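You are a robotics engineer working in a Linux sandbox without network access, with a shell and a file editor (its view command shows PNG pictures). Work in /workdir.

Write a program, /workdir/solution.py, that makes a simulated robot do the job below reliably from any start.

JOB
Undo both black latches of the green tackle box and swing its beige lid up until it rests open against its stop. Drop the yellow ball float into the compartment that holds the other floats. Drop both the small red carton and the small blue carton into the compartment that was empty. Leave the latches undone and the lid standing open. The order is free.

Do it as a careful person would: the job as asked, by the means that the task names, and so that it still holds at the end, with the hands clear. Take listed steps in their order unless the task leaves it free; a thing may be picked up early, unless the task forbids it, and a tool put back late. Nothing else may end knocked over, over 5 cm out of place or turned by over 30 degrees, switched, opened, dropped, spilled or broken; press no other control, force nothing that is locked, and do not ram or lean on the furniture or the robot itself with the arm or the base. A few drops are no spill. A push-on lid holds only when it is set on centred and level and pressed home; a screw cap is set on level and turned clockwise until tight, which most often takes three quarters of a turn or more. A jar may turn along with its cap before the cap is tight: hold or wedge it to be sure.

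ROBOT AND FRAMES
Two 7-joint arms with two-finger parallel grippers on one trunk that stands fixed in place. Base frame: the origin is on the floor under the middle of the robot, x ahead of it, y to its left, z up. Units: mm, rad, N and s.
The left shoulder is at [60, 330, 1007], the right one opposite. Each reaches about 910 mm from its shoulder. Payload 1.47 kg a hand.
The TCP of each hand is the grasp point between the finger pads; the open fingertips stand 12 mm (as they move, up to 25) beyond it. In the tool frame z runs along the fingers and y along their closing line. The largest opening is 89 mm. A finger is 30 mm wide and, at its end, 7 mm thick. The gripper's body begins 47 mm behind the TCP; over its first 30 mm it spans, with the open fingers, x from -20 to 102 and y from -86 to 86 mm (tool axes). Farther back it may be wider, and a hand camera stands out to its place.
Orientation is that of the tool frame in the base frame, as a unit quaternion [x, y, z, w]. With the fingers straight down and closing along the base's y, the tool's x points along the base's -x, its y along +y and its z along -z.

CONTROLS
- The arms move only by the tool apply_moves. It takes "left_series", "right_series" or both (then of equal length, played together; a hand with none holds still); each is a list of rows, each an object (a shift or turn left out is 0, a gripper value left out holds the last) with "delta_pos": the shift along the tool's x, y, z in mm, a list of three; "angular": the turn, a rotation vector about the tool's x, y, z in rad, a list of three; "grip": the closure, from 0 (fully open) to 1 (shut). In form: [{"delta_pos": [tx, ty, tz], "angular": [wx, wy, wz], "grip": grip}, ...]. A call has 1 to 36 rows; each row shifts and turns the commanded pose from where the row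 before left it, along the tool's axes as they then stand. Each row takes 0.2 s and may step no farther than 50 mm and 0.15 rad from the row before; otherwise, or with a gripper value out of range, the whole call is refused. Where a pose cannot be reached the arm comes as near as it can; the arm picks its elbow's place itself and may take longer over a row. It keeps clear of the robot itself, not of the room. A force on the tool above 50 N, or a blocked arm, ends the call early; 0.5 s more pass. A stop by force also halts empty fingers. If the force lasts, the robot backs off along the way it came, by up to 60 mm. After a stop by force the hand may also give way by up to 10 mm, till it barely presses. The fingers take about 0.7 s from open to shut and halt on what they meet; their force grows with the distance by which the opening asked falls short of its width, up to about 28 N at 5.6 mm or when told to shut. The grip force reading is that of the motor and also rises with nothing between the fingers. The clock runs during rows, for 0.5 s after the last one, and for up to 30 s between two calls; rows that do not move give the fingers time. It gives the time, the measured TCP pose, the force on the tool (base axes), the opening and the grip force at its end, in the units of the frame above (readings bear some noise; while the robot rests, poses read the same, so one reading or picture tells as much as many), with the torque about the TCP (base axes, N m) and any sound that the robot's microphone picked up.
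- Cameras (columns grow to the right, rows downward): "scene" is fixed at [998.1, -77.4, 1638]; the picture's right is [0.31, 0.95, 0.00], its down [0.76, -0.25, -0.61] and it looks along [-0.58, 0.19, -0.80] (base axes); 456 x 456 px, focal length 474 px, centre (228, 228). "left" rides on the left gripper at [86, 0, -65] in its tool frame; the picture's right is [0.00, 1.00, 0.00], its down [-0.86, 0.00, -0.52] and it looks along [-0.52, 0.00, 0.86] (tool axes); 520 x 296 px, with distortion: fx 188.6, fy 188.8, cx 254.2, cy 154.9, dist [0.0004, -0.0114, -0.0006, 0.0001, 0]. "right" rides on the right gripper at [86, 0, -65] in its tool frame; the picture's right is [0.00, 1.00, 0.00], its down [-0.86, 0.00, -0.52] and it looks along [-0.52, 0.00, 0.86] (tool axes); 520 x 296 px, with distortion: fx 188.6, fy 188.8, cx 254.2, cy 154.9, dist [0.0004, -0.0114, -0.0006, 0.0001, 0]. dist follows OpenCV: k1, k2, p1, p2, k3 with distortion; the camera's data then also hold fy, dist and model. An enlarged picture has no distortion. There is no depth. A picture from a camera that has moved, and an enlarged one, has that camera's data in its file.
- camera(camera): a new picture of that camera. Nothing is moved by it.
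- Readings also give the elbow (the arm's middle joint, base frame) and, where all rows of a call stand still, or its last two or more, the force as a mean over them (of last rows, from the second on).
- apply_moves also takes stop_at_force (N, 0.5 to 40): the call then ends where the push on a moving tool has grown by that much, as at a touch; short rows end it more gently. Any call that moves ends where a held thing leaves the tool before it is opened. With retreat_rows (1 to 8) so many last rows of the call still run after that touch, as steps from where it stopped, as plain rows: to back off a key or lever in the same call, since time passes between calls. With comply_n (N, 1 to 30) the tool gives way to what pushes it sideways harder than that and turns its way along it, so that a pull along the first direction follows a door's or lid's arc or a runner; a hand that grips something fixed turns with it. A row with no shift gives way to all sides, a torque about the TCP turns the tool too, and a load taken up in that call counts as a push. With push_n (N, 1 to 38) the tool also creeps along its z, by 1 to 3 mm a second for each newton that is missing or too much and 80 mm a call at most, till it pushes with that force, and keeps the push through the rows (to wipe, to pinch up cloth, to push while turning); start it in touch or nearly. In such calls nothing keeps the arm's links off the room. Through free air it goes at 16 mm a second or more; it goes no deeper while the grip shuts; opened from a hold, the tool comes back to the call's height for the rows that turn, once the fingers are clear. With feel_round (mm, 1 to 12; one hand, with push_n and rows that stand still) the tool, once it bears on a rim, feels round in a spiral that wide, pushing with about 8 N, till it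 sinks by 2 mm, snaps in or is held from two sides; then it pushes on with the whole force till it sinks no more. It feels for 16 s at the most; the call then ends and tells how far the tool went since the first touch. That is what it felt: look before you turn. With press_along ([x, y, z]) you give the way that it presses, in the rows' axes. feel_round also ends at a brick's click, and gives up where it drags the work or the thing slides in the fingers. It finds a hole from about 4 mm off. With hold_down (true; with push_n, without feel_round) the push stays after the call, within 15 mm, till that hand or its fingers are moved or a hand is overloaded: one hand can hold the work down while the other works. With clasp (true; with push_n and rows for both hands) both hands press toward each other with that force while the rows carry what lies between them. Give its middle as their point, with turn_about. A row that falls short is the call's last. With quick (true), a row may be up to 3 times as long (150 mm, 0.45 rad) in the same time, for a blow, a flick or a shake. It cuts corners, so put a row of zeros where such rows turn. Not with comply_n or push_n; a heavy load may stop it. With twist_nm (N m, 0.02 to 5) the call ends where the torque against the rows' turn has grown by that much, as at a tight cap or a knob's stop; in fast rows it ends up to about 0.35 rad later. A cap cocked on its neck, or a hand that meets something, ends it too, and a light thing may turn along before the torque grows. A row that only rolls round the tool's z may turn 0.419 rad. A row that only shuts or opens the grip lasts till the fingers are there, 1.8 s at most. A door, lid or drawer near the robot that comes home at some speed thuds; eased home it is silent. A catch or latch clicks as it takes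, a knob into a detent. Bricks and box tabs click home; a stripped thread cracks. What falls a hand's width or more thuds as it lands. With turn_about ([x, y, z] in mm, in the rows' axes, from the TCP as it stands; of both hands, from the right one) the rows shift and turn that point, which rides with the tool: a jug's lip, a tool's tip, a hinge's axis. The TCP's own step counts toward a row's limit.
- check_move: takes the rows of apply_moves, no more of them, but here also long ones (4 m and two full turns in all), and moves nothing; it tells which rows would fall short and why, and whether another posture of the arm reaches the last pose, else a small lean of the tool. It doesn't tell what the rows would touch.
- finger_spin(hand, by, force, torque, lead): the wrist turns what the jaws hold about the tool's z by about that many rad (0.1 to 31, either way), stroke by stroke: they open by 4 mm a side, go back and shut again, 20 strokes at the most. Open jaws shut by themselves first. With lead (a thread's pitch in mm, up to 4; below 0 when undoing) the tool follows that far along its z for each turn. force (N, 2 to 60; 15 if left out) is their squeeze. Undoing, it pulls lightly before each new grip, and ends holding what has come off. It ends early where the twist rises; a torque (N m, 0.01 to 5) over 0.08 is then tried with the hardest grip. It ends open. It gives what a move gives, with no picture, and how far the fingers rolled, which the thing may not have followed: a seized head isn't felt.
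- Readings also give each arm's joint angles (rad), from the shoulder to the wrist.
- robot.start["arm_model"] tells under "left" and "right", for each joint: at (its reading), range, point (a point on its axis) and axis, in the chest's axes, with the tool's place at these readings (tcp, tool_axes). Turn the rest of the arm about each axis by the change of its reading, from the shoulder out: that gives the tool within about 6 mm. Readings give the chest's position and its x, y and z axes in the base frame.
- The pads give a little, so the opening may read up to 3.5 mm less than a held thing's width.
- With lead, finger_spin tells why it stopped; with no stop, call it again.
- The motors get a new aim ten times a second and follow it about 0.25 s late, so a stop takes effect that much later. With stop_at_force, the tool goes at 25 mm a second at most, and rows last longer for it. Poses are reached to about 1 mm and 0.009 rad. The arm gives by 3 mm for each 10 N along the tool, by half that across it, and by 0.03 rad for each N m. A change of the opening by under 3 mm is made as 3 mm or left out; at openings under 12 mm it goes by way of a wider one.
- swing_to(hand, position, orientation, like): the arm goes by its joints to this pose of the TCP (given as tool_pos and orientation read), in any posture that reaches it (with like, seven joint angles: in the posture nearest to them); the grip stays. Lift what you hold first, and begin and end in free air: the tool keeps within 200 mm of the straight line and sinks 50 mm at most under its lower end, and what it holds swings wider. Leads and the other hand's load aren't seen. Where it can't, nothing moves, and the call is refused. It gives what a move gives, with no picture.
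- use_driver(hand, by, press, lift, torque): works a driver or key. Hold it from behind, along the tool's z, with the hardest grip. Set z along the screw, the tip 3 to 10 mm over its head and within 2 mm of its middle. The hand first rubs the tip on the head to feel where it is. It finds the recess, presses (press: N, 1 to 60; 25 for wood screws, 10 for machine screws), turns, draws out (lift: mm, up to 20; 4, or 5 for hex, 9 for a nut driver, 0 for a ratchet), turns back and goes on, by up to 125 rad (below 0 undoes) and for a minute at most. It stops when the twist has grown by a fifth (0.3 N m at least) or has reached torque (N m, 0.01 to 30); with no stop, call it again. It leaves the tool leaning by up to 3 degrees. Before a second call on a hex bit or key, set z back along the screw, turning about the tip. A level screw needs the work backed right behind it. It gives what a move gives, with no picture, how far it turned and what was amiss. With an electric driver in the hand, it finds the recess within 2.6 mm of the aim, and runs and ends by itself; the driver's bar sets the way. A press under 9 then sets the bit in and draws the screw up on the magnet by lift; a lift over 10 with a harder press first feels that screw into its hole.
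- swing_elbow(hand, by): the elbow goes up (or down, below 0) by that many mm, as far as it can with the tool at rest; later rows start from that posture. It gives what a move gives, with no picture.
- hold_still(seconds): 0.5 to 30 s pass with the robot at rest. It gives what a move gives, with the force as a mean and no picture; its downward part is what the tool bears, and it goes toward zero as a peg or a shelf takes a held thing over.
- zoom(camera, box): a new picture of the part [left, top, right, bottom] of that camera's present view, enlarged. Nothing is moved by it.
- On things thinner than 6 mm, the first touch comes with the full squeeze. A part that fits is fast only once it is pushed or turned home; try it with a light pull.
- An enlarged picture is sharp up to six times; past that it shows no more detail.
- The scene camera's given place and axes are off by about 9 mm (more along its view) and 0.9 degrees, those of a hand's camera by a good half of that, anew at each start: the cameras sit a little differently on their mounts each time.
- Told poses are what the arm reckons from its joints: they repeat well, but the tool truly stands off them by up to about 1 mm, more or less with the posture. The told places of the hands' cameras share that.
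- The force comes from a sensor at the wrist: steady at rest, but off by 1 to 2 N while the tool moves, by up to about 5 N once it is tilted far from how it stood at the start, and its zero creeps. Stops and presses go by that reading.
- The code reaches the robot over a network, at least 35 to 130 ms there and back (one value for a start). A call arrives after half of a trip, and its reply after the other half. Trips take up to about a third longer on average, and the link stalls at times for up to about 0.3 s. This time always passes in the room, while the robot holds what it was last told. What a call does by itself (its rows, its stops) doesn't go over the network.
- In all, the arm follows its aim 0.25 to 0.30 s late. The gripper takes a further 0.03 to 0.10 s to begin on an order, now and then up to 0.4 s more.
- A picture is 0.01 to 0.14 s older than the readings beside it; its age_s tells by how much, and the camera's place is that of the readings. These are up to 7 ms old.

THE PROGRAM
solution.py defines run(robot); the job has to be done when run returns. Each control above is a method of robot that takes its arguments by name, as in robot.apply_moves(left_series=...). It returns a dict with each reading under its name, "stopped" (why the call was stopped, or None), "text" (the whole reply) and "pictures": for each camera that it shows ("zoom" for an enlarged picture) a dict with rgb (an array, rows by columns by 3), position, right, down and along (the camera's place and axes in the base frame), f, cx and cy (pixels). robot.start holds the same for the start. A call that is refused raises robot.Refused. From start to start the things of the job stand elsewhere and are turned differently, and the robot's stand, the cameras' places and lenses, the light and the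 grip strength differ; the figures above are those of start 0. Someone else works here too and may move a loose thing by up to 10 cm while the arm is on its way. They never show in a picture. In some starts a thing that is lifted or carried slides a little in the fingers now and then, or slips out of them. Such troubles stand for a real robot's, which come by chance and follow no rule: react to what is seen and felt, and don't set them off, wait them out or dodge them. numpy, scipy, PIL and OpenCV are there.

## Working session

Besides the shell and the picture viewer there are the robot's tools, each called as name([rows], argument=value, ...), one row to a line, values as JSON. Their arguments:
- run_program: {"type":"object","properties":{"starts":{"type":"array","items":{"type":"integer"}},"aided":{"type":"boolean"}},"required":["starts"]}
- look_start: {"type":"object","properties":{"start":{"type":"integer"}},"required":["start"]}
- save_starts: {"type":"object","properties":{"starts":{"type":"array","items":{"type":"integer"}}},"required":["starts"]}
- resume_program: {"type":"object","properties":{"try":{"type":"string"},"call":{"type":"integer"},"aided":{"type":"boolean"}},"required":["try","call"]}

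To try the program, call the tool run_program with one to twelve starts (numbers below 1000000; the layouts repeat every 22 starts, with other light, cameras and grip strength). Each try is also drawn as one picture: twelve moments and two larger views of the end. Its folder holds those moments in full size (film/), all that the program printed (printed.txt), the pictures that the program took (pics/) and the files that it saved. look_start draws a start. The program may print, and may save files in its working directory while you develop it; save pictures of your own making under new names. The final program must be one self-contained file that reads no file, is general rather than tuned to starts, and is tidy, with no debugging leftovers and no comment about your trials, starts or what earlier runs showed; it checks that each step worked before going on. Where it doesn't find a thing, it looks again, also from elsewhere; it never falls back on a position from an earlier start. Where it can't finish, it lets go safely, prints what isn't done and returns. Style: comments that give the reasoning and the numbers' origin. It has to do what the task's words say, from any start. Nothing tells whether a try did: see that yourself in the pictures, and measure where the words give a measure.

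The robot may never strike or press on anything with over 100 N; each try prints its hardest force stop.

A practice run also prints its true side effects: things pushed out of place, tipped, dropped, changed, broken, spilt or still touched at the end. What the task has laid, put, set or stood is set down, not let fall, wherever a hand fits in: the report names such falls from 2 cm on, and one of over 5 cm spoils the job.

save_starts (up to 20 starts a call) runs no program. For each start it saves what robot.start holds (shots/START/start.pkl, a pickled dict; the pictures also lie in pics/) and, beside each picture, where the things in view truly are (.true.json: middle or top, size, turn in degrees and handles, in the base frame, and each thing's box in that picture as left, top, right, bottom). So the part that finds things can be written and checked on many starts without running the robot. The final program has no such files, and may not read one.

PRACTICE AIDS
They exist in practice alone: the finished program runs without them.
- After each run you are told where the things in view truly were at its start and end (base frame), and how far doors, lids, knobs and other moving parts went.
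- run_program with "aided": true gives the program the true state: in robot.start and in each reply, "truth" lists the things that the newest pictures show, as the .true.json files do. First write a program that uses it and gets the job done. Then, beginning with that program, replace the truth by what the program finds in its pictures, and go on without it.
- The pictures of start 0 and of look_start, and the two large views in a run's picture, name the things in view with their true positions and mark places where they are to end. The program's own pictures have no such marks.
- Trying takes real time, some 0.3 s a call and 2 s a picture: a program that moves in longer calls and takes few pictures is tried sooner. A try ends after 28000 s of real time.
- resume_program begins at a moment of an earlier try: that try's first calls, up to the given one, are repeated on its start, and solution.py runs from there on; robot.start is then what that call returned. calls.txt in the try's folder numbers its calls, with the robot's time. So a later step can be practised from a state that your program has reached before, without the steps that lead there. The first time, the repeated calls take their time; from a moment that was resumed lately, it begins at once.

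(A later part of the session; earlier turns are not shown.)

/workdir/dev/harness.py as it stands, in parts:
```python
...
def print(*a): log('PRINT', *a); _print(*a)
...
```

```bash
cd /workdir && cat -n src/d_job.py | sed -n 290,700p
```

```text
   290	    def read_bays(self):
   291	        """Tell the floats' compartment and the empty one."""
   292	        hand = self.near_hand(self.box.frame.place)
   293	        for aside in (0, 40, -40):
   294	            picture = self.look(hand, self.box.frame.out((0, aside, 20)), 280, 0, (4, 0))
   295	            self.move_box(fit_box([picture], self.box.frame, True) or self.box.frame)
   296	            contents = {bay: bay_contents(picture, self.box, bay) for bay in BAYS}
   297	            with_floats = max(BAYS, key=lambda bay: len(contents[bay][0]))
   298	            empty, next_emptiest, _ = sorted(BAYS, key=lambda bay: contents[bay][1])
   299	            # A few sinkers already cover a tenth of a floor.
   300	            if contents[with_floats][0] and contents[empty][1] < 0.4 * contents[next_emptiest][1]:
   301	                self.floats = [solid for floats, _ in contents.values() for solid in floats]
   302	                self.bays = {thing: with_floats if thing.shapes is BALL else empty for thing in self.things}
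   303	                return
   304	        raise Trouble("the compartments could not be told apart")
   305	
   306	    def sighted(self, picture, thing):
   307	        """Sightings of a thing, without the red floats that would pass for the red carton."""
   308	        return [(match, solid) for match, solid in sightings(picture, thing, self.box) if match > LIKELY
   309	                and all(np.linalg.norm(solid.frame.place - other.frame.place) > 20 for other in self.floats)]
   310	
   311	    def note_things(self, picture, things):
   312	        for thing in things:
   313	            for match, solid in self.sighted(picture, thing)[:1]:
   314	                if match > min(thing.match, SURE):
   315	                    thing.solid, thing.match = solid, match
   316	
   317	    def leads(self, thing):
   318	        """Places worth a close look: where it was last seen, then what wider looks turn up."""
   319	        if thing.solid:
   320	            yield thing.solid.frame.place
   321	        spots = [self.box.frame.out((x, y, 0)) for x, y in ((-70, 0), (-50, -300), (-50, 300), (40, -420), (40, 420))]
   322	        last = thing.solid.frame.place if thing.solid else spots[0]
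   323	        for spot in sorted(spots, key=lambda spot: np.linalg.norm(spot - last)):
   324	            try:
   325	                picture = self.look(self.near_hand(spot), spot, 360)
   326	            except Trouble:
   327	                continue
   328	            yield from (solid.frame.place for _, solid in self.sighted(picture, thing)[:2])
   329	        for hand in self.hands.values():
   330	            self.park(hand)
   331	        picture = Picture(self.robot.camera(camera="scene")["pictures"]["scene"], self.scene_eye)
   332	        yield from (solid.frame.place for _, solid in self.sighted(picture, thing)[:2])
   333	
   334	    def locate(self, thing, hand=None):
   335	        """Measure how a thing lies now, from close by and, if that is unclear, from other sides."""
   336	        for place in self.leads(thing):
   337	            fits = []
   338	            for spin, lean in ((0, 3), (0, 14), (80, 10), (0, 28)):
   339	                hand = hand or self.near_hand(place)
   340	                try:
   341	                    picture = self.look(hand, place, 240, spin * hand.side, lean * hand.outward(place))
   342	                except Trouble:
   343	                    hand = None
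   344	                    continue
   345	                self.note_things(picture, [other for other in self.things if other is not thing])
   346	                seen = self.sighted(picture, thing)
   347	                if not seen:
   348	                    break
   349	                match, solid = max(seen, key=lambda fit: fit[0] - np.linalg.norm(fit[1].frame.place - place) / 1500)
   350	                if np.linalg.norm(solid.frame.place - place) < 70:  # else it is seen too slantwise
   351	                    fits.append((match, solid))
   352	                    if match > SURE:
   353	                        break
   354	                place, hand = solid.frame.place, None
   355	            match, solid = max(fits, key=lambda fit: fit[0], default=(0.0, None))
   356	            # A thing that leans on another matches less well; then three views have to show it.
   357	            if match > SURE or len(fits) > 2:
   358	                thing.solid, thing.match = solid, match
   359	                return
   360	            hand = None
   361	        thing.solid, thing.match = None, 0.0
   362	        raise Trouble(f"the {thing.name} was not found")
   363	
   364	    def is_stowed(self, thing):
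   365	        return thing.solid is not None and self.box.bay_at(thing.solid.frame.place) == self.bays.get(thing, "none")
   366	
   367	    def stow(self, thing):
   368	        hand = None
   369	        for _ in range(TRIES):
   370	            self.locate(thing, hand)
   371	            if self.is_stowed(thing):
   372	                return
   373	            hand, grasp = self.choose_grasp(thing)
   374	            try:
   375	                self.pick(hand, thing, grasp)
   376	                self.put(hand, thing, grasp)
   377	            except Trouble as trouble:
   378	                print(f"trying the {thing.name} again, since {trouble}")
   379	                self.park(hand)
   380	                hand = None
   381	        self.locate(thing, hand)
   382	
   383	    def above(self, pose, load):
   384	        """The pose over this one at which a load clears the rim."""
   385	        lowest = load.within(pose).surface(6)[:, 2].min()
   386	        return pose.shifted((self.box.frame.place[2] + CARRY_RISE - lowest) * UP)
   387	
   388	    def choose_landing(self, hand, thing, load, width, space, before=()):
   389	        bay = self.bays[thing]
   390	        more = any(self.bays[other] == bay and not self.is_stowed(other) for other in self.things if other is not thing)
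   391	        for pose in islice(landings(hand, load, width, self.box, bay, space, more), 4):
   392	            if hand.reaches(*before, self.above(pose, load), pose):
   393	                return pose
   394	        return None
   395	
   396	    def choose_grasp(self, thing):
   397	        """A hand and a grip with which the thing can be both picked up and set down."""
   398	        space = self.space(but=thing)
   399	        near = 1 if thing.solid.frame.place[1] > 0 else -1
   400	        for hand in (self.hands[near], self.hands[-near]):
   401	            self.park(self.hands[-hand.side])
   402	            for grasp in islice(grasps(hand, thing.solid, self.box, space), 12):
   403	                way = [grasp.ready, grasp.pose, *grasp.way_out]
   404	                load = thing.solid.within(grasp.pose.inverse())
   405	                if hand.reaches(*way) and self.choose_landing(hand, thing, load, grasp.width, space, way):
   406	                    return hand, grasp
   407	        raise Trouble(f"no grip on the {thing.name} is clear and in reach")
   408	
   409	    def look_again(self, hand, thing):
   410	        """Check that nobody has moved a thing. Returns the little that this nearer view corrects."""
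   411	        picture = hand.photo()
   412	        solid, match = fit_thing(picture, thing, thing.solid.frame.place, self.box)
   413	        if is_gone(picture, thing, self.box) or (match > SURE and apart(solid, thing.solid) > 7):
   414	            raise Trouble("it no longer lies where it was seen")
   415	        return solid.frame.place - thing.solid.frame.place if match > SURE else np.zeros(3)
   416	
   417	    def pick(self, hand, thing, grasp):
   418	        self.travel(hand, grasp.ready, opening=grasp.opening)
   419	        correction = self.look_again(hand, thing)
   420	        grasp.shift(correction)
   421	        thing.solid = thing.solid.within(Frame(correction))
   422	        try:
   423	            hand.move(grasp.pose.backed(45))
   424	            hand.move(grasp.pose, touch=TOUCH)
   425	            if np.linalg.norm(hand.pose.place - grasp.pose.place) > 4:
   426	                raise Trouble("the fingers met something on the way down")
   427	            self.look_again(hand, thing)
   428	            hand.grip(grasp.width - SQUEEZE)
   429	            if not hand.pinches(grasp.width):
   430	                hand.grip(grasp.opening)
   431	                raise Trouble("the grip missed it")
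   432	        except Trouble:
   433	            hand.move(grasp.ready)
   434	            raise
   435	        hand.load = thing.solid.within(hand.pose.inverse())
   436	
   437	    def put(self, hand, thing, grasp):
   438	        """Set the thing that the hand holds down in its compartment or, failing that, put it back."""
   439	        thing.solid = None
   440	        try:
   441	            self.carry_in(hand, thing, grasp)
   442	        except Trouble as trouble:
   443	            if not isinstance(trouble, Dropped):
   444	                self.take_back(hand, grasp)
   445	            raise
   446	        finally:
   447	            self.release(hand, thing, grasp.width + RELEASE)
   448	
   449	    def carry_in(self, hand, thing, grasp):
   450	        for pose in grasp.way_out:
   451	            hand.move(pose, step=25)
   452	        landing, inspected = None, False
   453	        for _ in range(TRIES):
   454	            if not hand.pinches(grasp.width):
   455	                raise Dropped("it is no longer between the fingers")
   456	            # The thing may have slid in the fingers, and someone may have moved the box.
   457	            picture = hand.photo()
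   458	            load, match = fit_load(picture, thing, hand.pose, hand.load)
   459	            if match < SURE:
   460	                load = hand.load
   461	            changed = landing is None or apart(load, hand.load) > 5
   462	            if not changed and not inspected and box_has_moved(picture, self.box):
   463	                self.inspect_box(hand, opening=None)
   464	                changed = inspected = True
   465	            if changed:
   466	                hand.load = load
   467	                landing = self.choose_landing(hand, thing, load, grasp.width, self.space())
   468	                if landing is None:
   469	                    break
   470	                self.travel(hand, self.above(landing, load))
   471	            elif self.lower(hand, landing):
   472	                return
   473	            else:
   474	                hand.move(self.above(landing, hand.load))
   475	                landing = None
   476	        raise Trouble("it could not be set down in the box")
   477	
   478	    def take_back(self, hand, grasp):
   479	        """Lower a load to where it came from or, if there is no way there, straight down."""
   480	        way = self.route(hand, grasp.way_out[-1])
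   481	        if way is None:
   482	            down = [hand.aim.shifted((grasp.pose.place[2] - hand.aim.place[2]) * UP)]
   483	        else:
   484	            self.follow(hand, way)
   485	            down = grasp.way_out[-2::-1] + [grasp.pose]
   486	        for pose in down:
   487	            if hand.move(pose, touch=TOUCH):
   488	                return
   489	
   490	    def lower(self, hand, landing):
   491	        """Returns whether the load got down to the floor, or within 15 mm of it."""
   492	        hand.move(landing, touch=TOUCH)
   493	        lowest = hand.load.within(hand.pose).surface(6)[:, 2].min() - self.box.frame.place[2] - FLOOR
   494	        return lowest < 15 or np.linalg.norm(hand.pose.place - landing.place) < 3
   495	
   496	    def release(self, hand, thing, opening):
   497	        """Open, note where the thing should now lie, and rise over the rim."""
   498	        load, hand.load = hand.load.within(hand.pose), None
   499	        x, y, _ = load.frame.place
   500	        height = self.box.ground_at(load.frame.place) + load.half[2] + load.radius
   501	        thing.solid = Solid(level(x, y, height, load.frame.heading()), load.half, load.radius)
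   502	        hand.grip(opening)
   503	        lowest = hand.pose.out(hand.points(opening))[:, 2].min()
   504	        hand.move(hand.aim.shifted(max(0, self.box.frame.place[2] + CARRY_RISE - lowest) * UP), step=25)
   505	
   506	    # ---- the whole
   507	
   508	    def do(self):
   509	        self.find_box()
   510	        self.open_box()
   511	        self.read_bays()
   512	        for _ in range(2):
   513	            for thing in self.things:
   514	                try:
   515	                    if not self.is_stowed(thing):
   516	                        self.stow(thing)
   517	                except Trouble as trouble:
   518	                    print(f"going on, though {trouble}")
   519	            self.review()
   520	            if not self.undone():
   521	                return
   522	            if self.box.lid <= LID_OPEN:
   523	                self.open_box()
   524	
   525	    def review(self):
   526	        """A last look at the box and, one by one, at whatever that does not show in its place."""
   527	        hand = self.near_hand(self.box.frame.place)
   528	        self.inspect_box(hand)
   529	        picture = self.look(hand, self.box.frame.out((0, -50, 20)), 280, 0, (4, 0))
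   530	        for thing in filter(self.is_stowed, self.things):
   531	            if not any(self.box.bay_at(solid.frame.place) == self.bays[thing] for _, solid in self.sighted(picture, thing)):
   532	                with suppress(Trouble):
   533	                    self.locate(thing)
   534	
   535	    def undone(self):
   536	        if self.box is None:
   537	            return ["everything"]
   538	        steps = [(f"undoing the {self.hands[side].name} latch", angle >= LATCH_UNDONE)
   539	                 for side, angle in self.box.latches.items()]
   540	        steps += [("opening the lid", self.box.lid > LID_OPEN)]
   541	        steps += [(f"putting in the {thing.name}", self.is_stowed(thing)) for thing in self.things]
   542	        return [name for name, done in steps if not done]
   543	
   544	    def withdraw(self):
   545	        """Take the hands clear; each step has already let go of what it held."""
   546	        for hand in self.hands.values() if self.box else ():
   547	            with suppress(Trouble, self.robot.Refused):
   548	                if self.route(hand, hand.rest) is None:
   549	                    hand.move(hand.aim.backed(80))
   550	                self.park(hand)
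   551	
   552	
   553	def run(robot):
   554	    job = Job(robot)
   555	    try:
   556	        job.do()
   557	    except (Trouble, robot.Refused) as trouble:
   558	        print(f"giving up, since {trouble}")
   559	    job.withdraw()
   560	    undone = job.undone()
   561	    print("not done: " + ", ".join(undone) if undone else "all done")
```

```bash
cd /workdir && cat dev/harness.py dev/e_drop.py dev/t_reg.py dev/lib.py dev/build.sh dev/ed.py dev/sum.py dev/t_show.py; ls
```

```text
# ===== practice harness (never part of the final file) =====
import pickle, traceback, time
np.set_printoptions(precision=1, suppress=True, linewidth=200)
LOG = open('log.txt', 'w'); STATE = {'truth': {}, 't': 0, 'pics': [], 'n': 0}
def log(*a):
    LOG.write('%5.0f #%d ' % (STATE['t'], STATE['n']) + ' '.join(str(x) for x in a) + '\n'); LOG.flush()
class Spy:
    def __init__(s, r): s._r = r; s.start = r.start; s.Refused = r.Refused
    def __getattr__(s, k):
        f = getattr(s._r, k)
        def g(**kw):
            STATE['n'] += 1
            r = f(**kw); STATE['t'] = r.get('time_s') or STATE['t']
            if r.get('truth'):
                STATE['truth'] = r['truth']
            if k == 'apply_moves':
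                h = 'left' if 'left_series' in kw else 'right'
                extra = [l[:110] for l in r['text'].split('\n') if not l.startswith(('left', 'right', 'chest', 'time'))]
                log('  mv', h[0], len(kw[h + '_series']), r[h + '_tool_pos'], 'F', r[h + '_wrist_force'], 'w', r[h + '_gripper_width'], r[h + '_grip_force'], 'q', np.array(r[h + '_joint angles'][:3]), extra or '')
            if k == 'check_move' and 'every row is in' not in r['text']: log('  CHECK', r['text'][:200])
            return r
        return g
def tr(name): return [t for t in STATE['truth'] if t['name'] == name]
NAMES = {'yellow float': 'fishing float', 'blue carton': 'carton of swivels', 'red carton': 'carton of snaps'}
def err(thing, solid):
    c = tr(NAMES.get(thing.name, 'fishing float'))
    if not c or solid is None: return '?'
    t = min(c, key=lambda t: np.linalg.norm(solid.frame.place - t['centre']))
    return 'err %s yaw %.0f tilt %s' % (solid.frame.place - t['centre'] + (0, 0, 3 * (solid.radius > 0)), 0 if solid.radius else (solid.frame.heading() - t['yaw'] + 90) % 180 - 90, t.get('tilt'))
def wrap(owner, name, after=None, before=None):
    f = owner[name] if isinstance(owner, dict) else getattr(owner, name)
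    def g(*a, **k):
        if before: before(*a, **k)
        r = f(*a, **k)
        if after: after(r, *a, **k)
        return r
    if isinstance(owner, dict): owner[name] = g
    else: setattr(owner, name, g)
def _box(r, job, pic):
    b = job.box; T = {t['name']: t for t in STATE['truth']}
    log('BOX', r, b.frame.place, '%.1f' % b.frame.heading(), 'lid', b.lid, 'latch', [int(v) for v in b.latches.values()], '| true', [T[k].get('now') for k in ('tackle box lid', 'left tackle box latch', 'right tackle box latch') if k in T],
        'hinge err', b.hinge(0).place - T['tackle box lid']['pivot'] if 'tackle box lid' in T else '')
wrap(Job, 'measure_box', _box)
wrap(Job, 'calibrate', lambda r, j, v, g: log('CAL', r, g.place, j.box.frame.place, [h.eye.mount for h in j.hands.values()]))
wrap(globals(), 'bay_contents', lambda r, p, b, bay: log('BAY', bay, '%.3f' % r[1], [err(Thing('', 0, 0), s) for s in r[0]]))
wrap(Job, 'sighted', lambda r, j, p, t: log('  seen', t.name, [('%.2f' % m, s.frame.place.round().tolist(), int(s.half[2])) for m, s in r], err(t, r[0][1]) if r else ''))
wrap(Job, 'locate', lambda r, j, t, *a: log('LOCATED', t.name, t.solid.frame.place, '%.2f' % t.match, err(t, t.solid), 'bay', j.box.bay_at(t.solid.frame.place)))
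wrap(Job, 'choose_grasp', lambda r, j, t: log('GRASP', r[0].name, r[1].pose.place, r[0].attitude(r[1].pose.axes), r[1].width, r[1].opening, len(r[1].way_out)))
wrap(Job, 'choose_landing', lambda r, j, h, t, load, *a: log('LANDING', r and (j.box.frame.into(load.within(r).frame.place), h.attitude(r.axes))))
wrap(globals(), 'fit_load', lambda r, p, t, pose, load: log('LOAD %.2f' % r[1], r[0].frame.place - load.frame.place, 'apart %.1f' % apart(r[0], load), err(t, r[0].within(pose))))
wrap(Patch, 'lacks', lambda r, *a: log('LACKS %.2f' % r))
_fit = fit_thing
def fit_thing(p, t, point, box):
    import sys
    r = _fit(p, t, point, box)
    if sys._getframe(1).f_code.co_name == 'look_again': log('PRE %.2f' % r[1], r[0] and '%.1f' % apart(r[0], t.solid), err(t, r[0]))
    return r
for n in ('undo_latch', 'pull_latch', 'raise_lid', 'push_lid', 'review', 'take_back', 'read_bays', 'stow', 'pick', 'put', 'lower', 'release'):
    wrap(Job, n, before=lambda *a, n=n, **k: log('>>', n))
wrap(globals(), 'box_has_moved', lambda r, *a: log('BOXCHECK', r))
def _keep(r, hand, *a):
    STATE['pics'].append(dict(n=STATE['n'], hand=hand.name, rgb=(r.rgb * r.eye.white).round().astype(np.uint8), told=(r.told.place, r.told.axes), focal=r.focal, centre=r.centre, dist=r.dist,
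                              pose=(hand.pose.place, hand.pose.axes), opening=hand.opening, mount=r.eye.mount.copy(), white=r.eye.white, truth=STATE['truth'],
                              box=JOB[0].box and (JOB[0].box.frame.place, JOB[0].box.frame.axes, JOB[0].box.lid, dict(JOB[0].box.latches))))
wrap(Hand, 'photo', _keep)
JOB = []
wrap(Job, '__init__', lambda r, j, robot: JOB.append(j))
_print = print
def print(*a): log('PRINT', *a); _print(*a)
_run = run
def run(robot):
    STATE['truth'] = robot.start.get('truth') or []
    try: _run(Spy(robot))
    except BaseException: log(traceback.format_exc()); _print(traceback.format_exc()[-600:])
    pickle.dump(STATE['pics'], open('pics.pkl', 'wb'))

# practice only: let go of the float and the red carton once, in mid-carry
_travel = Job.travel; _carry = Job.carry_in; CUR = []; DONE = set()
def carry_in(self, hand, thing, grasp):
    CUR[:] = [thing]; return _carry(self, hand, thing, grasp)
Job.carry_in = carry_in
def travel(self, hand, goal, opening=None):
    if hand.load is not None and CUR and CUR[0].name not in DONE and CUR[0].name != 'blue carton':
        name = CUR[0].name; DONE.add(name)
        rng = np.random.default_rng(int(abs(self.robot.start['left_tool_pos'][0] * 10)) + len(name))
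        y = rng.uniform(0, 170) if name == 'red carton' else rng.uniform(-290, -100)
        rows, poses = hand.rows([goal], ROW_STEP, ROW_TURN), hand.steps([goal], ROW_STEP, ROW_TURN)
        k = int(np.argmin([abs(self.box.frame.into(p.place)[1] - y) for p in poses[:-1]]))
        rows[k]['grip'] = 1 - (hand.opening + 8) / FULL_OPENING
        hand.send(rows[:k + 2]); hand.aim = hand.pose
        log('INJECTED', name, self.box.frame.into(poses[k].place))
        raise Dropped('injected')
    return _travel(self, hand, goal, opening)
Job.travel = travel
"""offline regression on stored pictures: t_reg.py RUNNO..."""
exec(open('/workdir/dev/lib.py').read())
import sys,re,os
from multiprocessing import Pool
NAMES = {'yellow float': 'fishing float', 'blue carton': 'carton of swivels', 'red carton': 'carton of snaps'}
def one(d):
    run=os.path.basename(d); L=open(d+'/log.txt').read().split('\n'); out=[]
    P={p.n:p for p in load_pics(run)}
    things={t.name:t for t in [Thing("yellow float", yellow, BALL), Thing("blue carton", carton_blue, CARTON),Thing("red carton", carton_red, CARTON)]}
    cur=None
    for l in L:
        if '#' not in l[:8]: continue
        n=int(l.split()[1][1:]); p=P.get(n)
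        if 'LOCATED' in l: cur=things[' '.join(l.split()[3:5])]
        if p is None: continue
        if ' BOX ' in l or 'BOXCHECK' in l:
            lid=p.T.get('tackle box lid')
            if not lid: continue
            op=lid['now']>45; f=fit_box([p],p.box.frame,op); g=fit_box([p],p.box.frame,not op)
            out.append(('box%d'%op if ' BOX ' in l else 'watch',run,n,f and np.abs((f.out(HINGE)-lid['pivot'])[:2]).max(),g is not None))
        if ' BAY 0.0' in l:
            fl,_=bay_contents(p,p.box,0.0); tr=[t for t in p.d['truth'] if t['name']=='fishing float']
            for s in fl: out.append(('bay',run,n,min(np.linalg.norm((s.frame.place-t['centre'])[:2]) for t in tr),len(fl)))
        if 'LOCATED' in l or ' PRE ' in l or ' LOAD ' in l:
            tr=[t for t in p.d['truth'] if t['name']==NAMES[cur.name]]
            if not tr: continue
            if ' LOAD ' in l:
                t=min(tr,key=lambda t:np.linalg.norm(p.pose.place-t['centre']))
                a=turn(z=t['yaw']) if t['tilt']<3 or cur.shapes is BALL else None
                if a is None: continue
                c=np.array(t['centre'])-(3*p.pose.axes[:,2]*-1 if cur.shapes is BALL else 0)
                load=cur.shapes[0].within(Frame(c,a)).within(p.pose.inverse())
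                s,m=fit_load(p,cur,p.pose,load); out.append(('load',run,n,apart(s,load),m))
            else:
                ss=sightings(p,cur,p.box)
                if not ss: out.append(('loc',run,n,None,0)); continue
                m,s=ss[0]; e=min(np.linalg.norm((s.frame.place-t['centre'])[:2]) for t in tr)
                out.append(('loc',run,n,e,m))
    return out
ds=sorted(sum((glob.glob(f'/workdir/runs/{a}_*') for a in sys.argv[1:]),[]))
R=sum(Pool(2).map(one,ds),[])
for k in ('box0','box1','watch','loc','load','bay'):
    r=[x for x in R if x[0]==k]; e=[x[3] for x in r if x[3] is not None]
    if not r: continue
    print(k,len(r),'none',len(r)-len(e),'err',np.percentile(e,[50,90,100]),'x',np.percentile([float(x[4]) for x in r],[0,10,50,100]))
    for x in r:
        if x[3] is None or x[3]>4.5 or (k in('loc','load') and x[4]<0.86): print('    ',x[1:3],x[3] and round(x[3],1),round(float(x[4]),2))
import pickle, glob, numpy as np
src=''.join(open(f).read() for f in sorted(glob.glob('/workdir/src/*.py')))
exec(src)
np.set_printoptions(precision=2, suppress=True, linewidth=200)
def load_pics(run):
    out=[]
    for d in pickle.load(open(f'/workdir/runs/{run}/pics.pkl','rb')):
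        eye=Eye.__new__(Eye); eye.white=d['white']; eye.mount=d['mount']; eye.doubt=3.0
        pl,ax=d['told']
        data=dict(rgb=d['rgb'],position=pl,right=ax[:,0],down=ax[:,1],along=ax[:,2],f=d['focal'][0],fy=d['focal'][1],cx=d['centre'][0]+.5,cy=d['centre'][1]+.5,dist=d['dist'])
        pose=Frame(*d['pose'])
        p=Picture(data,eye,[s.within(pose) for s in finger_solids(d['opening'])])
        p.n=d['n']; p.d=d; p.pose=pose
        if d['box']:
            b=Box(Frame(d['box'][0],d['box'][1])); b.lid=d['box'][2]; b.latches=d['box'][3]; p.box=b
        else: p.box=None
        p.T={t['name']:t for t in d['truth']}
        out.append(p)
    return out
def true_box(p):
    """true frame from the latches/lid truth"""
    L=p.T
    t=L.get('tackle box')
    if t: return level(t['centre'][0],t['centre'][1],760,t['yaw']+90)
def draw(p,lines=(),dots=(),k=3):
    im=cv2.resize(np.clip(p.rgb*1.4,0,255).astype(np.uint8),None,fx=k,fy=k,interpolation=cv2.INTER_CUBIC)
    for px,c in dots:
        for q in np.atleast_2d(px): cv2.circle(im,tuple(np.rint((q+.5)*k-.5).astype(int).tolist()),2,c,-1)
    return im
def save(ims,f='/workdir/m.png',cols=1):
    while len(ims)%cols: ims.append(ims[0]*0)
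    cv2.imwrite(f,np.vstack([np.hstack(ims[i:i+cols]) for i in range(0,len(ims),cols)])[...,::-1])
#!/bin/sh
# build.sh [final]
cd /workdir
if [ "$1" = final ]; then cat src/*.py > solution.py; else cat src/*.py dev/harness.py $1 > solution.py; fi
python3 -c "import ast;ast.parse(open('solution.py').read())" && wc -l solution.py
def sub(f, old, new, n=1):
    s=open(f).read(); assert s.count(old)==n, (f, old[:60], s.count(old)); open(f,'w').write(s.replace(old,new))
def between(f, a, b, new):
    s=open(f).read(); i=s.index(a); j=s.index(b,i) if b else len(s); open(f,'w').write(s[:i]+new+s[j:])
A,B,C,D=['/workdir/src/'+x for x in ('a_geometry.py','b_vision.py','c_hand.py','d_job.py')]
H='/workdir/dev/harness.py'
import sys,re,glob
for d in sorted(sum((glob.glob(f'/workdir/runs/{a}_*') for a in sys.argv[1:]),[])):
    L=open(d+'/log.txt').read().split('\n')
    g=lambda k:[l for l in L if k in l]
    box=[re.search(r'\[ *([\d.-]+) +([\d.-]+)',l).groups() for l in g('BOX True')]
    lid=[l for i,l in enumerate(L) if ' 21 [' in l and 'w 60' in l or ' 21 [' in l and 'w 59' in l]
    print('==',d.split('/')[-1],L[-2][:12],'box',box[:1],box[-1:],'pulls',len(g('>> pull_latch')),'raise',len(g('>> raise')),'push',len(g('>> push_lid')),'picks',len(g('>> pick')),'boxfalse',len(g('BOX False')),'chk',len(g('CHECK '))-len(g('BOXCHECK')),'moved',len(g('BOXCHECK True')),'/',len(g('BOXCHECK')),[re.search(r'F \[.*?\]',l).group() for l in lid])
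    print('    bays',[l.split()[4] for l in g(' BAY ')],'loc',[re.search(r'\] ([01]\.\d\d)',l).group(1) for l in g('LOCATED')],'load',[l.split()[3] for l in g(' LOAD ')])
    for l in g('PRINT'):
        if 'all done' not in l: print('   ',l[:200])
    if g('Traceback'): print('\n'.join(L[-6:]))
"""t_show.py run name n0 n1 ... : crops round the true thing"""
exec(open('/workdir/dev/lib.py').read())
import sys
NAMES = {'y': ('fishing float',yellow,BALL), 'b': ('carton of swivels',carton_blue,CARTON), 'r': ('carton of snaps',carton_red,CARTON)}
ims=[]
for spec in sys.argv[1:]:
    run,k,n0,n1,*at=spec.split(':'); name,col,sh=NAMES[k]; th=Thing(name,col,sh); c0=0
    for p in load_pics(run):
        if not int(n0)<=p.n<=int(n1): continue
        tr=[t for t in p.d['truth'] if t['name']==name]
        if not tr: continue
        t=min(tr,key=lambda t:np.linalg.norm(np.array(t['centre'][:2])-[float(a) for a in at])) if at else tr[0]
        c=p.pixels(np.array(t['centre'],float))
        if not(10<c[0]<510 and 10<c[1]<286) or c0>=3: continue
        c0+=1
        s=sightings(p,th,p.box); print(run,p.n,t['centre'],t['tilt'],'blobs',len(blobs(p,th,760)),[('%.2f'%m,q.frame.place.round()) for m,q in s][:2])
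        im=draw(p,k=4); x,y=np.clip((c*4).astype(int),130,(2080-130,1184-130)); ims.append(im[y-130:y+130,x-130:x+130].copy())
save(ims,cols=3)
dev
lst.py
m.png
m0.png
m1.png
m2.png
m4.png
pics
runs
shots
solution.py
src
src_031
start0
```

```bash
cd /workdir && ls shots | head -30 | tr '\n' ' '; ls shots/0 shots/0/pics; python3 - <<'E'
import json,glob
for n in range(22):
    f=glob.glob(f'shots/{n}/pics/*scene.true.json')+glob.glob(f'shots/{n}/*scene.true.json')
    if not f: continue
    T=json.load(open(f[0])); T=T if isinstance(T,list) else T.get('things',T)
    b=[t for t in T if t['name']=='tackle box'][0]['centre']
    o=[]
    for t in T:
        if t['name'] in('fishing float','carton of swivels','carton of snaps') and (abs(t['centre'][0]-b[0])>85 or abs(t['centre'][1]-b[1])>155):
            o.append('%s(%d,%d)'%(t['name'][-6:],t['centre'][0]-b[0],t['centre'][1]-b[1]))
    print(n,[round(x) for x in b[:2]],*o, [t['name'] for t in T if 'box' not in t['name'] and 'float' not in t['name'] and 'carton' not in t['name'] and 'sinker' not in t['name']])
E
```

```text
0 1 10 11 12 13 14 15 16 17 18 19 2 20 21 3 4 5 6 7 8 9 shots/0:
pics
start.pkl

shots/0/pics:
000_left.json
000_left.png
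000_left.true.json
000_right.json
000_right.png
000_right.true.json
000_scene.json
000_scene.png
000_scene.true.jsonTraceback (most recent call last):
  File "<stdin>", line 6, in <module>
IndexError: list index out of range
```

```bash
cd /workdir && python3 - <<'E'
import json,glob,pickle
for n in range(22):
    T=[]
    for f in glob.glob(f'shots/{n}/pics/*.true.json'):
        j=json.load(open(f)); j=j if isinstance(j,list) else [v for v in j.values() if isinstance(v,list)][0]
        T+=j
    lid=[t for t in T if t['name']=='tackle box lid'][0]['pivot']; b=(lid[0]-87,lid[1])
    o=set()
    for t in T:
        if t['name'] in('fishing float','carton of swivels','carton of snaps') and (abs(t['centre'][0]-b[0])>85 or abs(t['centre'][1]-b[1])>155):
            o.add('%s(%d,%d)'%(t['name'][-6:],t['centre'][0]-b[0],t['centre'][1]-b[1]))
    print(n,[round(x) for x in b[:2]],*sorted(o), {t['name'] for t in T if 'box' not in t['name'] and 'float' not in t['name'] and 'carton' not in t['name'] and 'sinker' not in t['name']} or '')
E
```

```text
0 [650, 50]  float(6,-197)  snaps(2,280) wivels(-111,-256) 
1 [650, 50]  float(-13,-304)  snaps(1,264) wivels(-135,-522) 
2 [650, 50]  float(54,-329)  snaps(-11,198) wivels(-149,-457) 
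3 [650, 50]  float(-126,-167)  snaps(-142,161) wivels(-132,-260) 
4 [650, 100]  float(-102,-462)  snaps(-41,218) wivels(-71,-547) 
5 [650, 100]  float(-131,-365)  snaps(32,303) wivels(33,-283) 
6 [650, 50]  float(3,-200)  snaps(40,283) wivels(-134,-353) 
7 [650, 50]  float(61,-348)  snaps(68,266) wivels(-145,-523) 
8 [650, 50]  float(7,-216)  snaps(-23,294) wivels(-35,-488) 
9 [600, 0]  float(-121,-222)  snaps(34,295) wivels(53,-244) 
10 [600, 0]  float(-43,-430)  snaps(-64,270) wivels(-133,-120) 
11 [650, 50]  float(-67,-322)  snaps(-149,82) wivels(-148,-449) 
12 [650, 50]  float(-131,-442)  snaps(44,222) wivels(-109,-335) 
13 [650, 50]  float(-129,-102)  snaps(-12,276) wivels(-49,-490) 
14 [650, 100]  float(-146,-466)  snaps(48,299) wivels(31,-364) 
15 [650, 50]  float(-105,-190)  snaps(-101,284) wivels(-138,-444) 
16 [650, 0]  float(23,-476)  snaps(10,213) wivels(-89,-439) 
17 [650, 100]  float(-104,-250)  snaps(68,197) wivels(-93,-538) 
18 [650, 0]  float(-98,-299)  snaps(68,275) wivels(-111,-431) 
19 [650, 100]  float(-98,-209)  snaps(41,280) wivels(41,-458) 
20 [650, 0]  float(-138,-324)  snaps(-31,222) wivels(-79,-354) 
21 [650, 50]  float(-81,-340)  snaps(-144,74) wivels(-54,-406) 
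```

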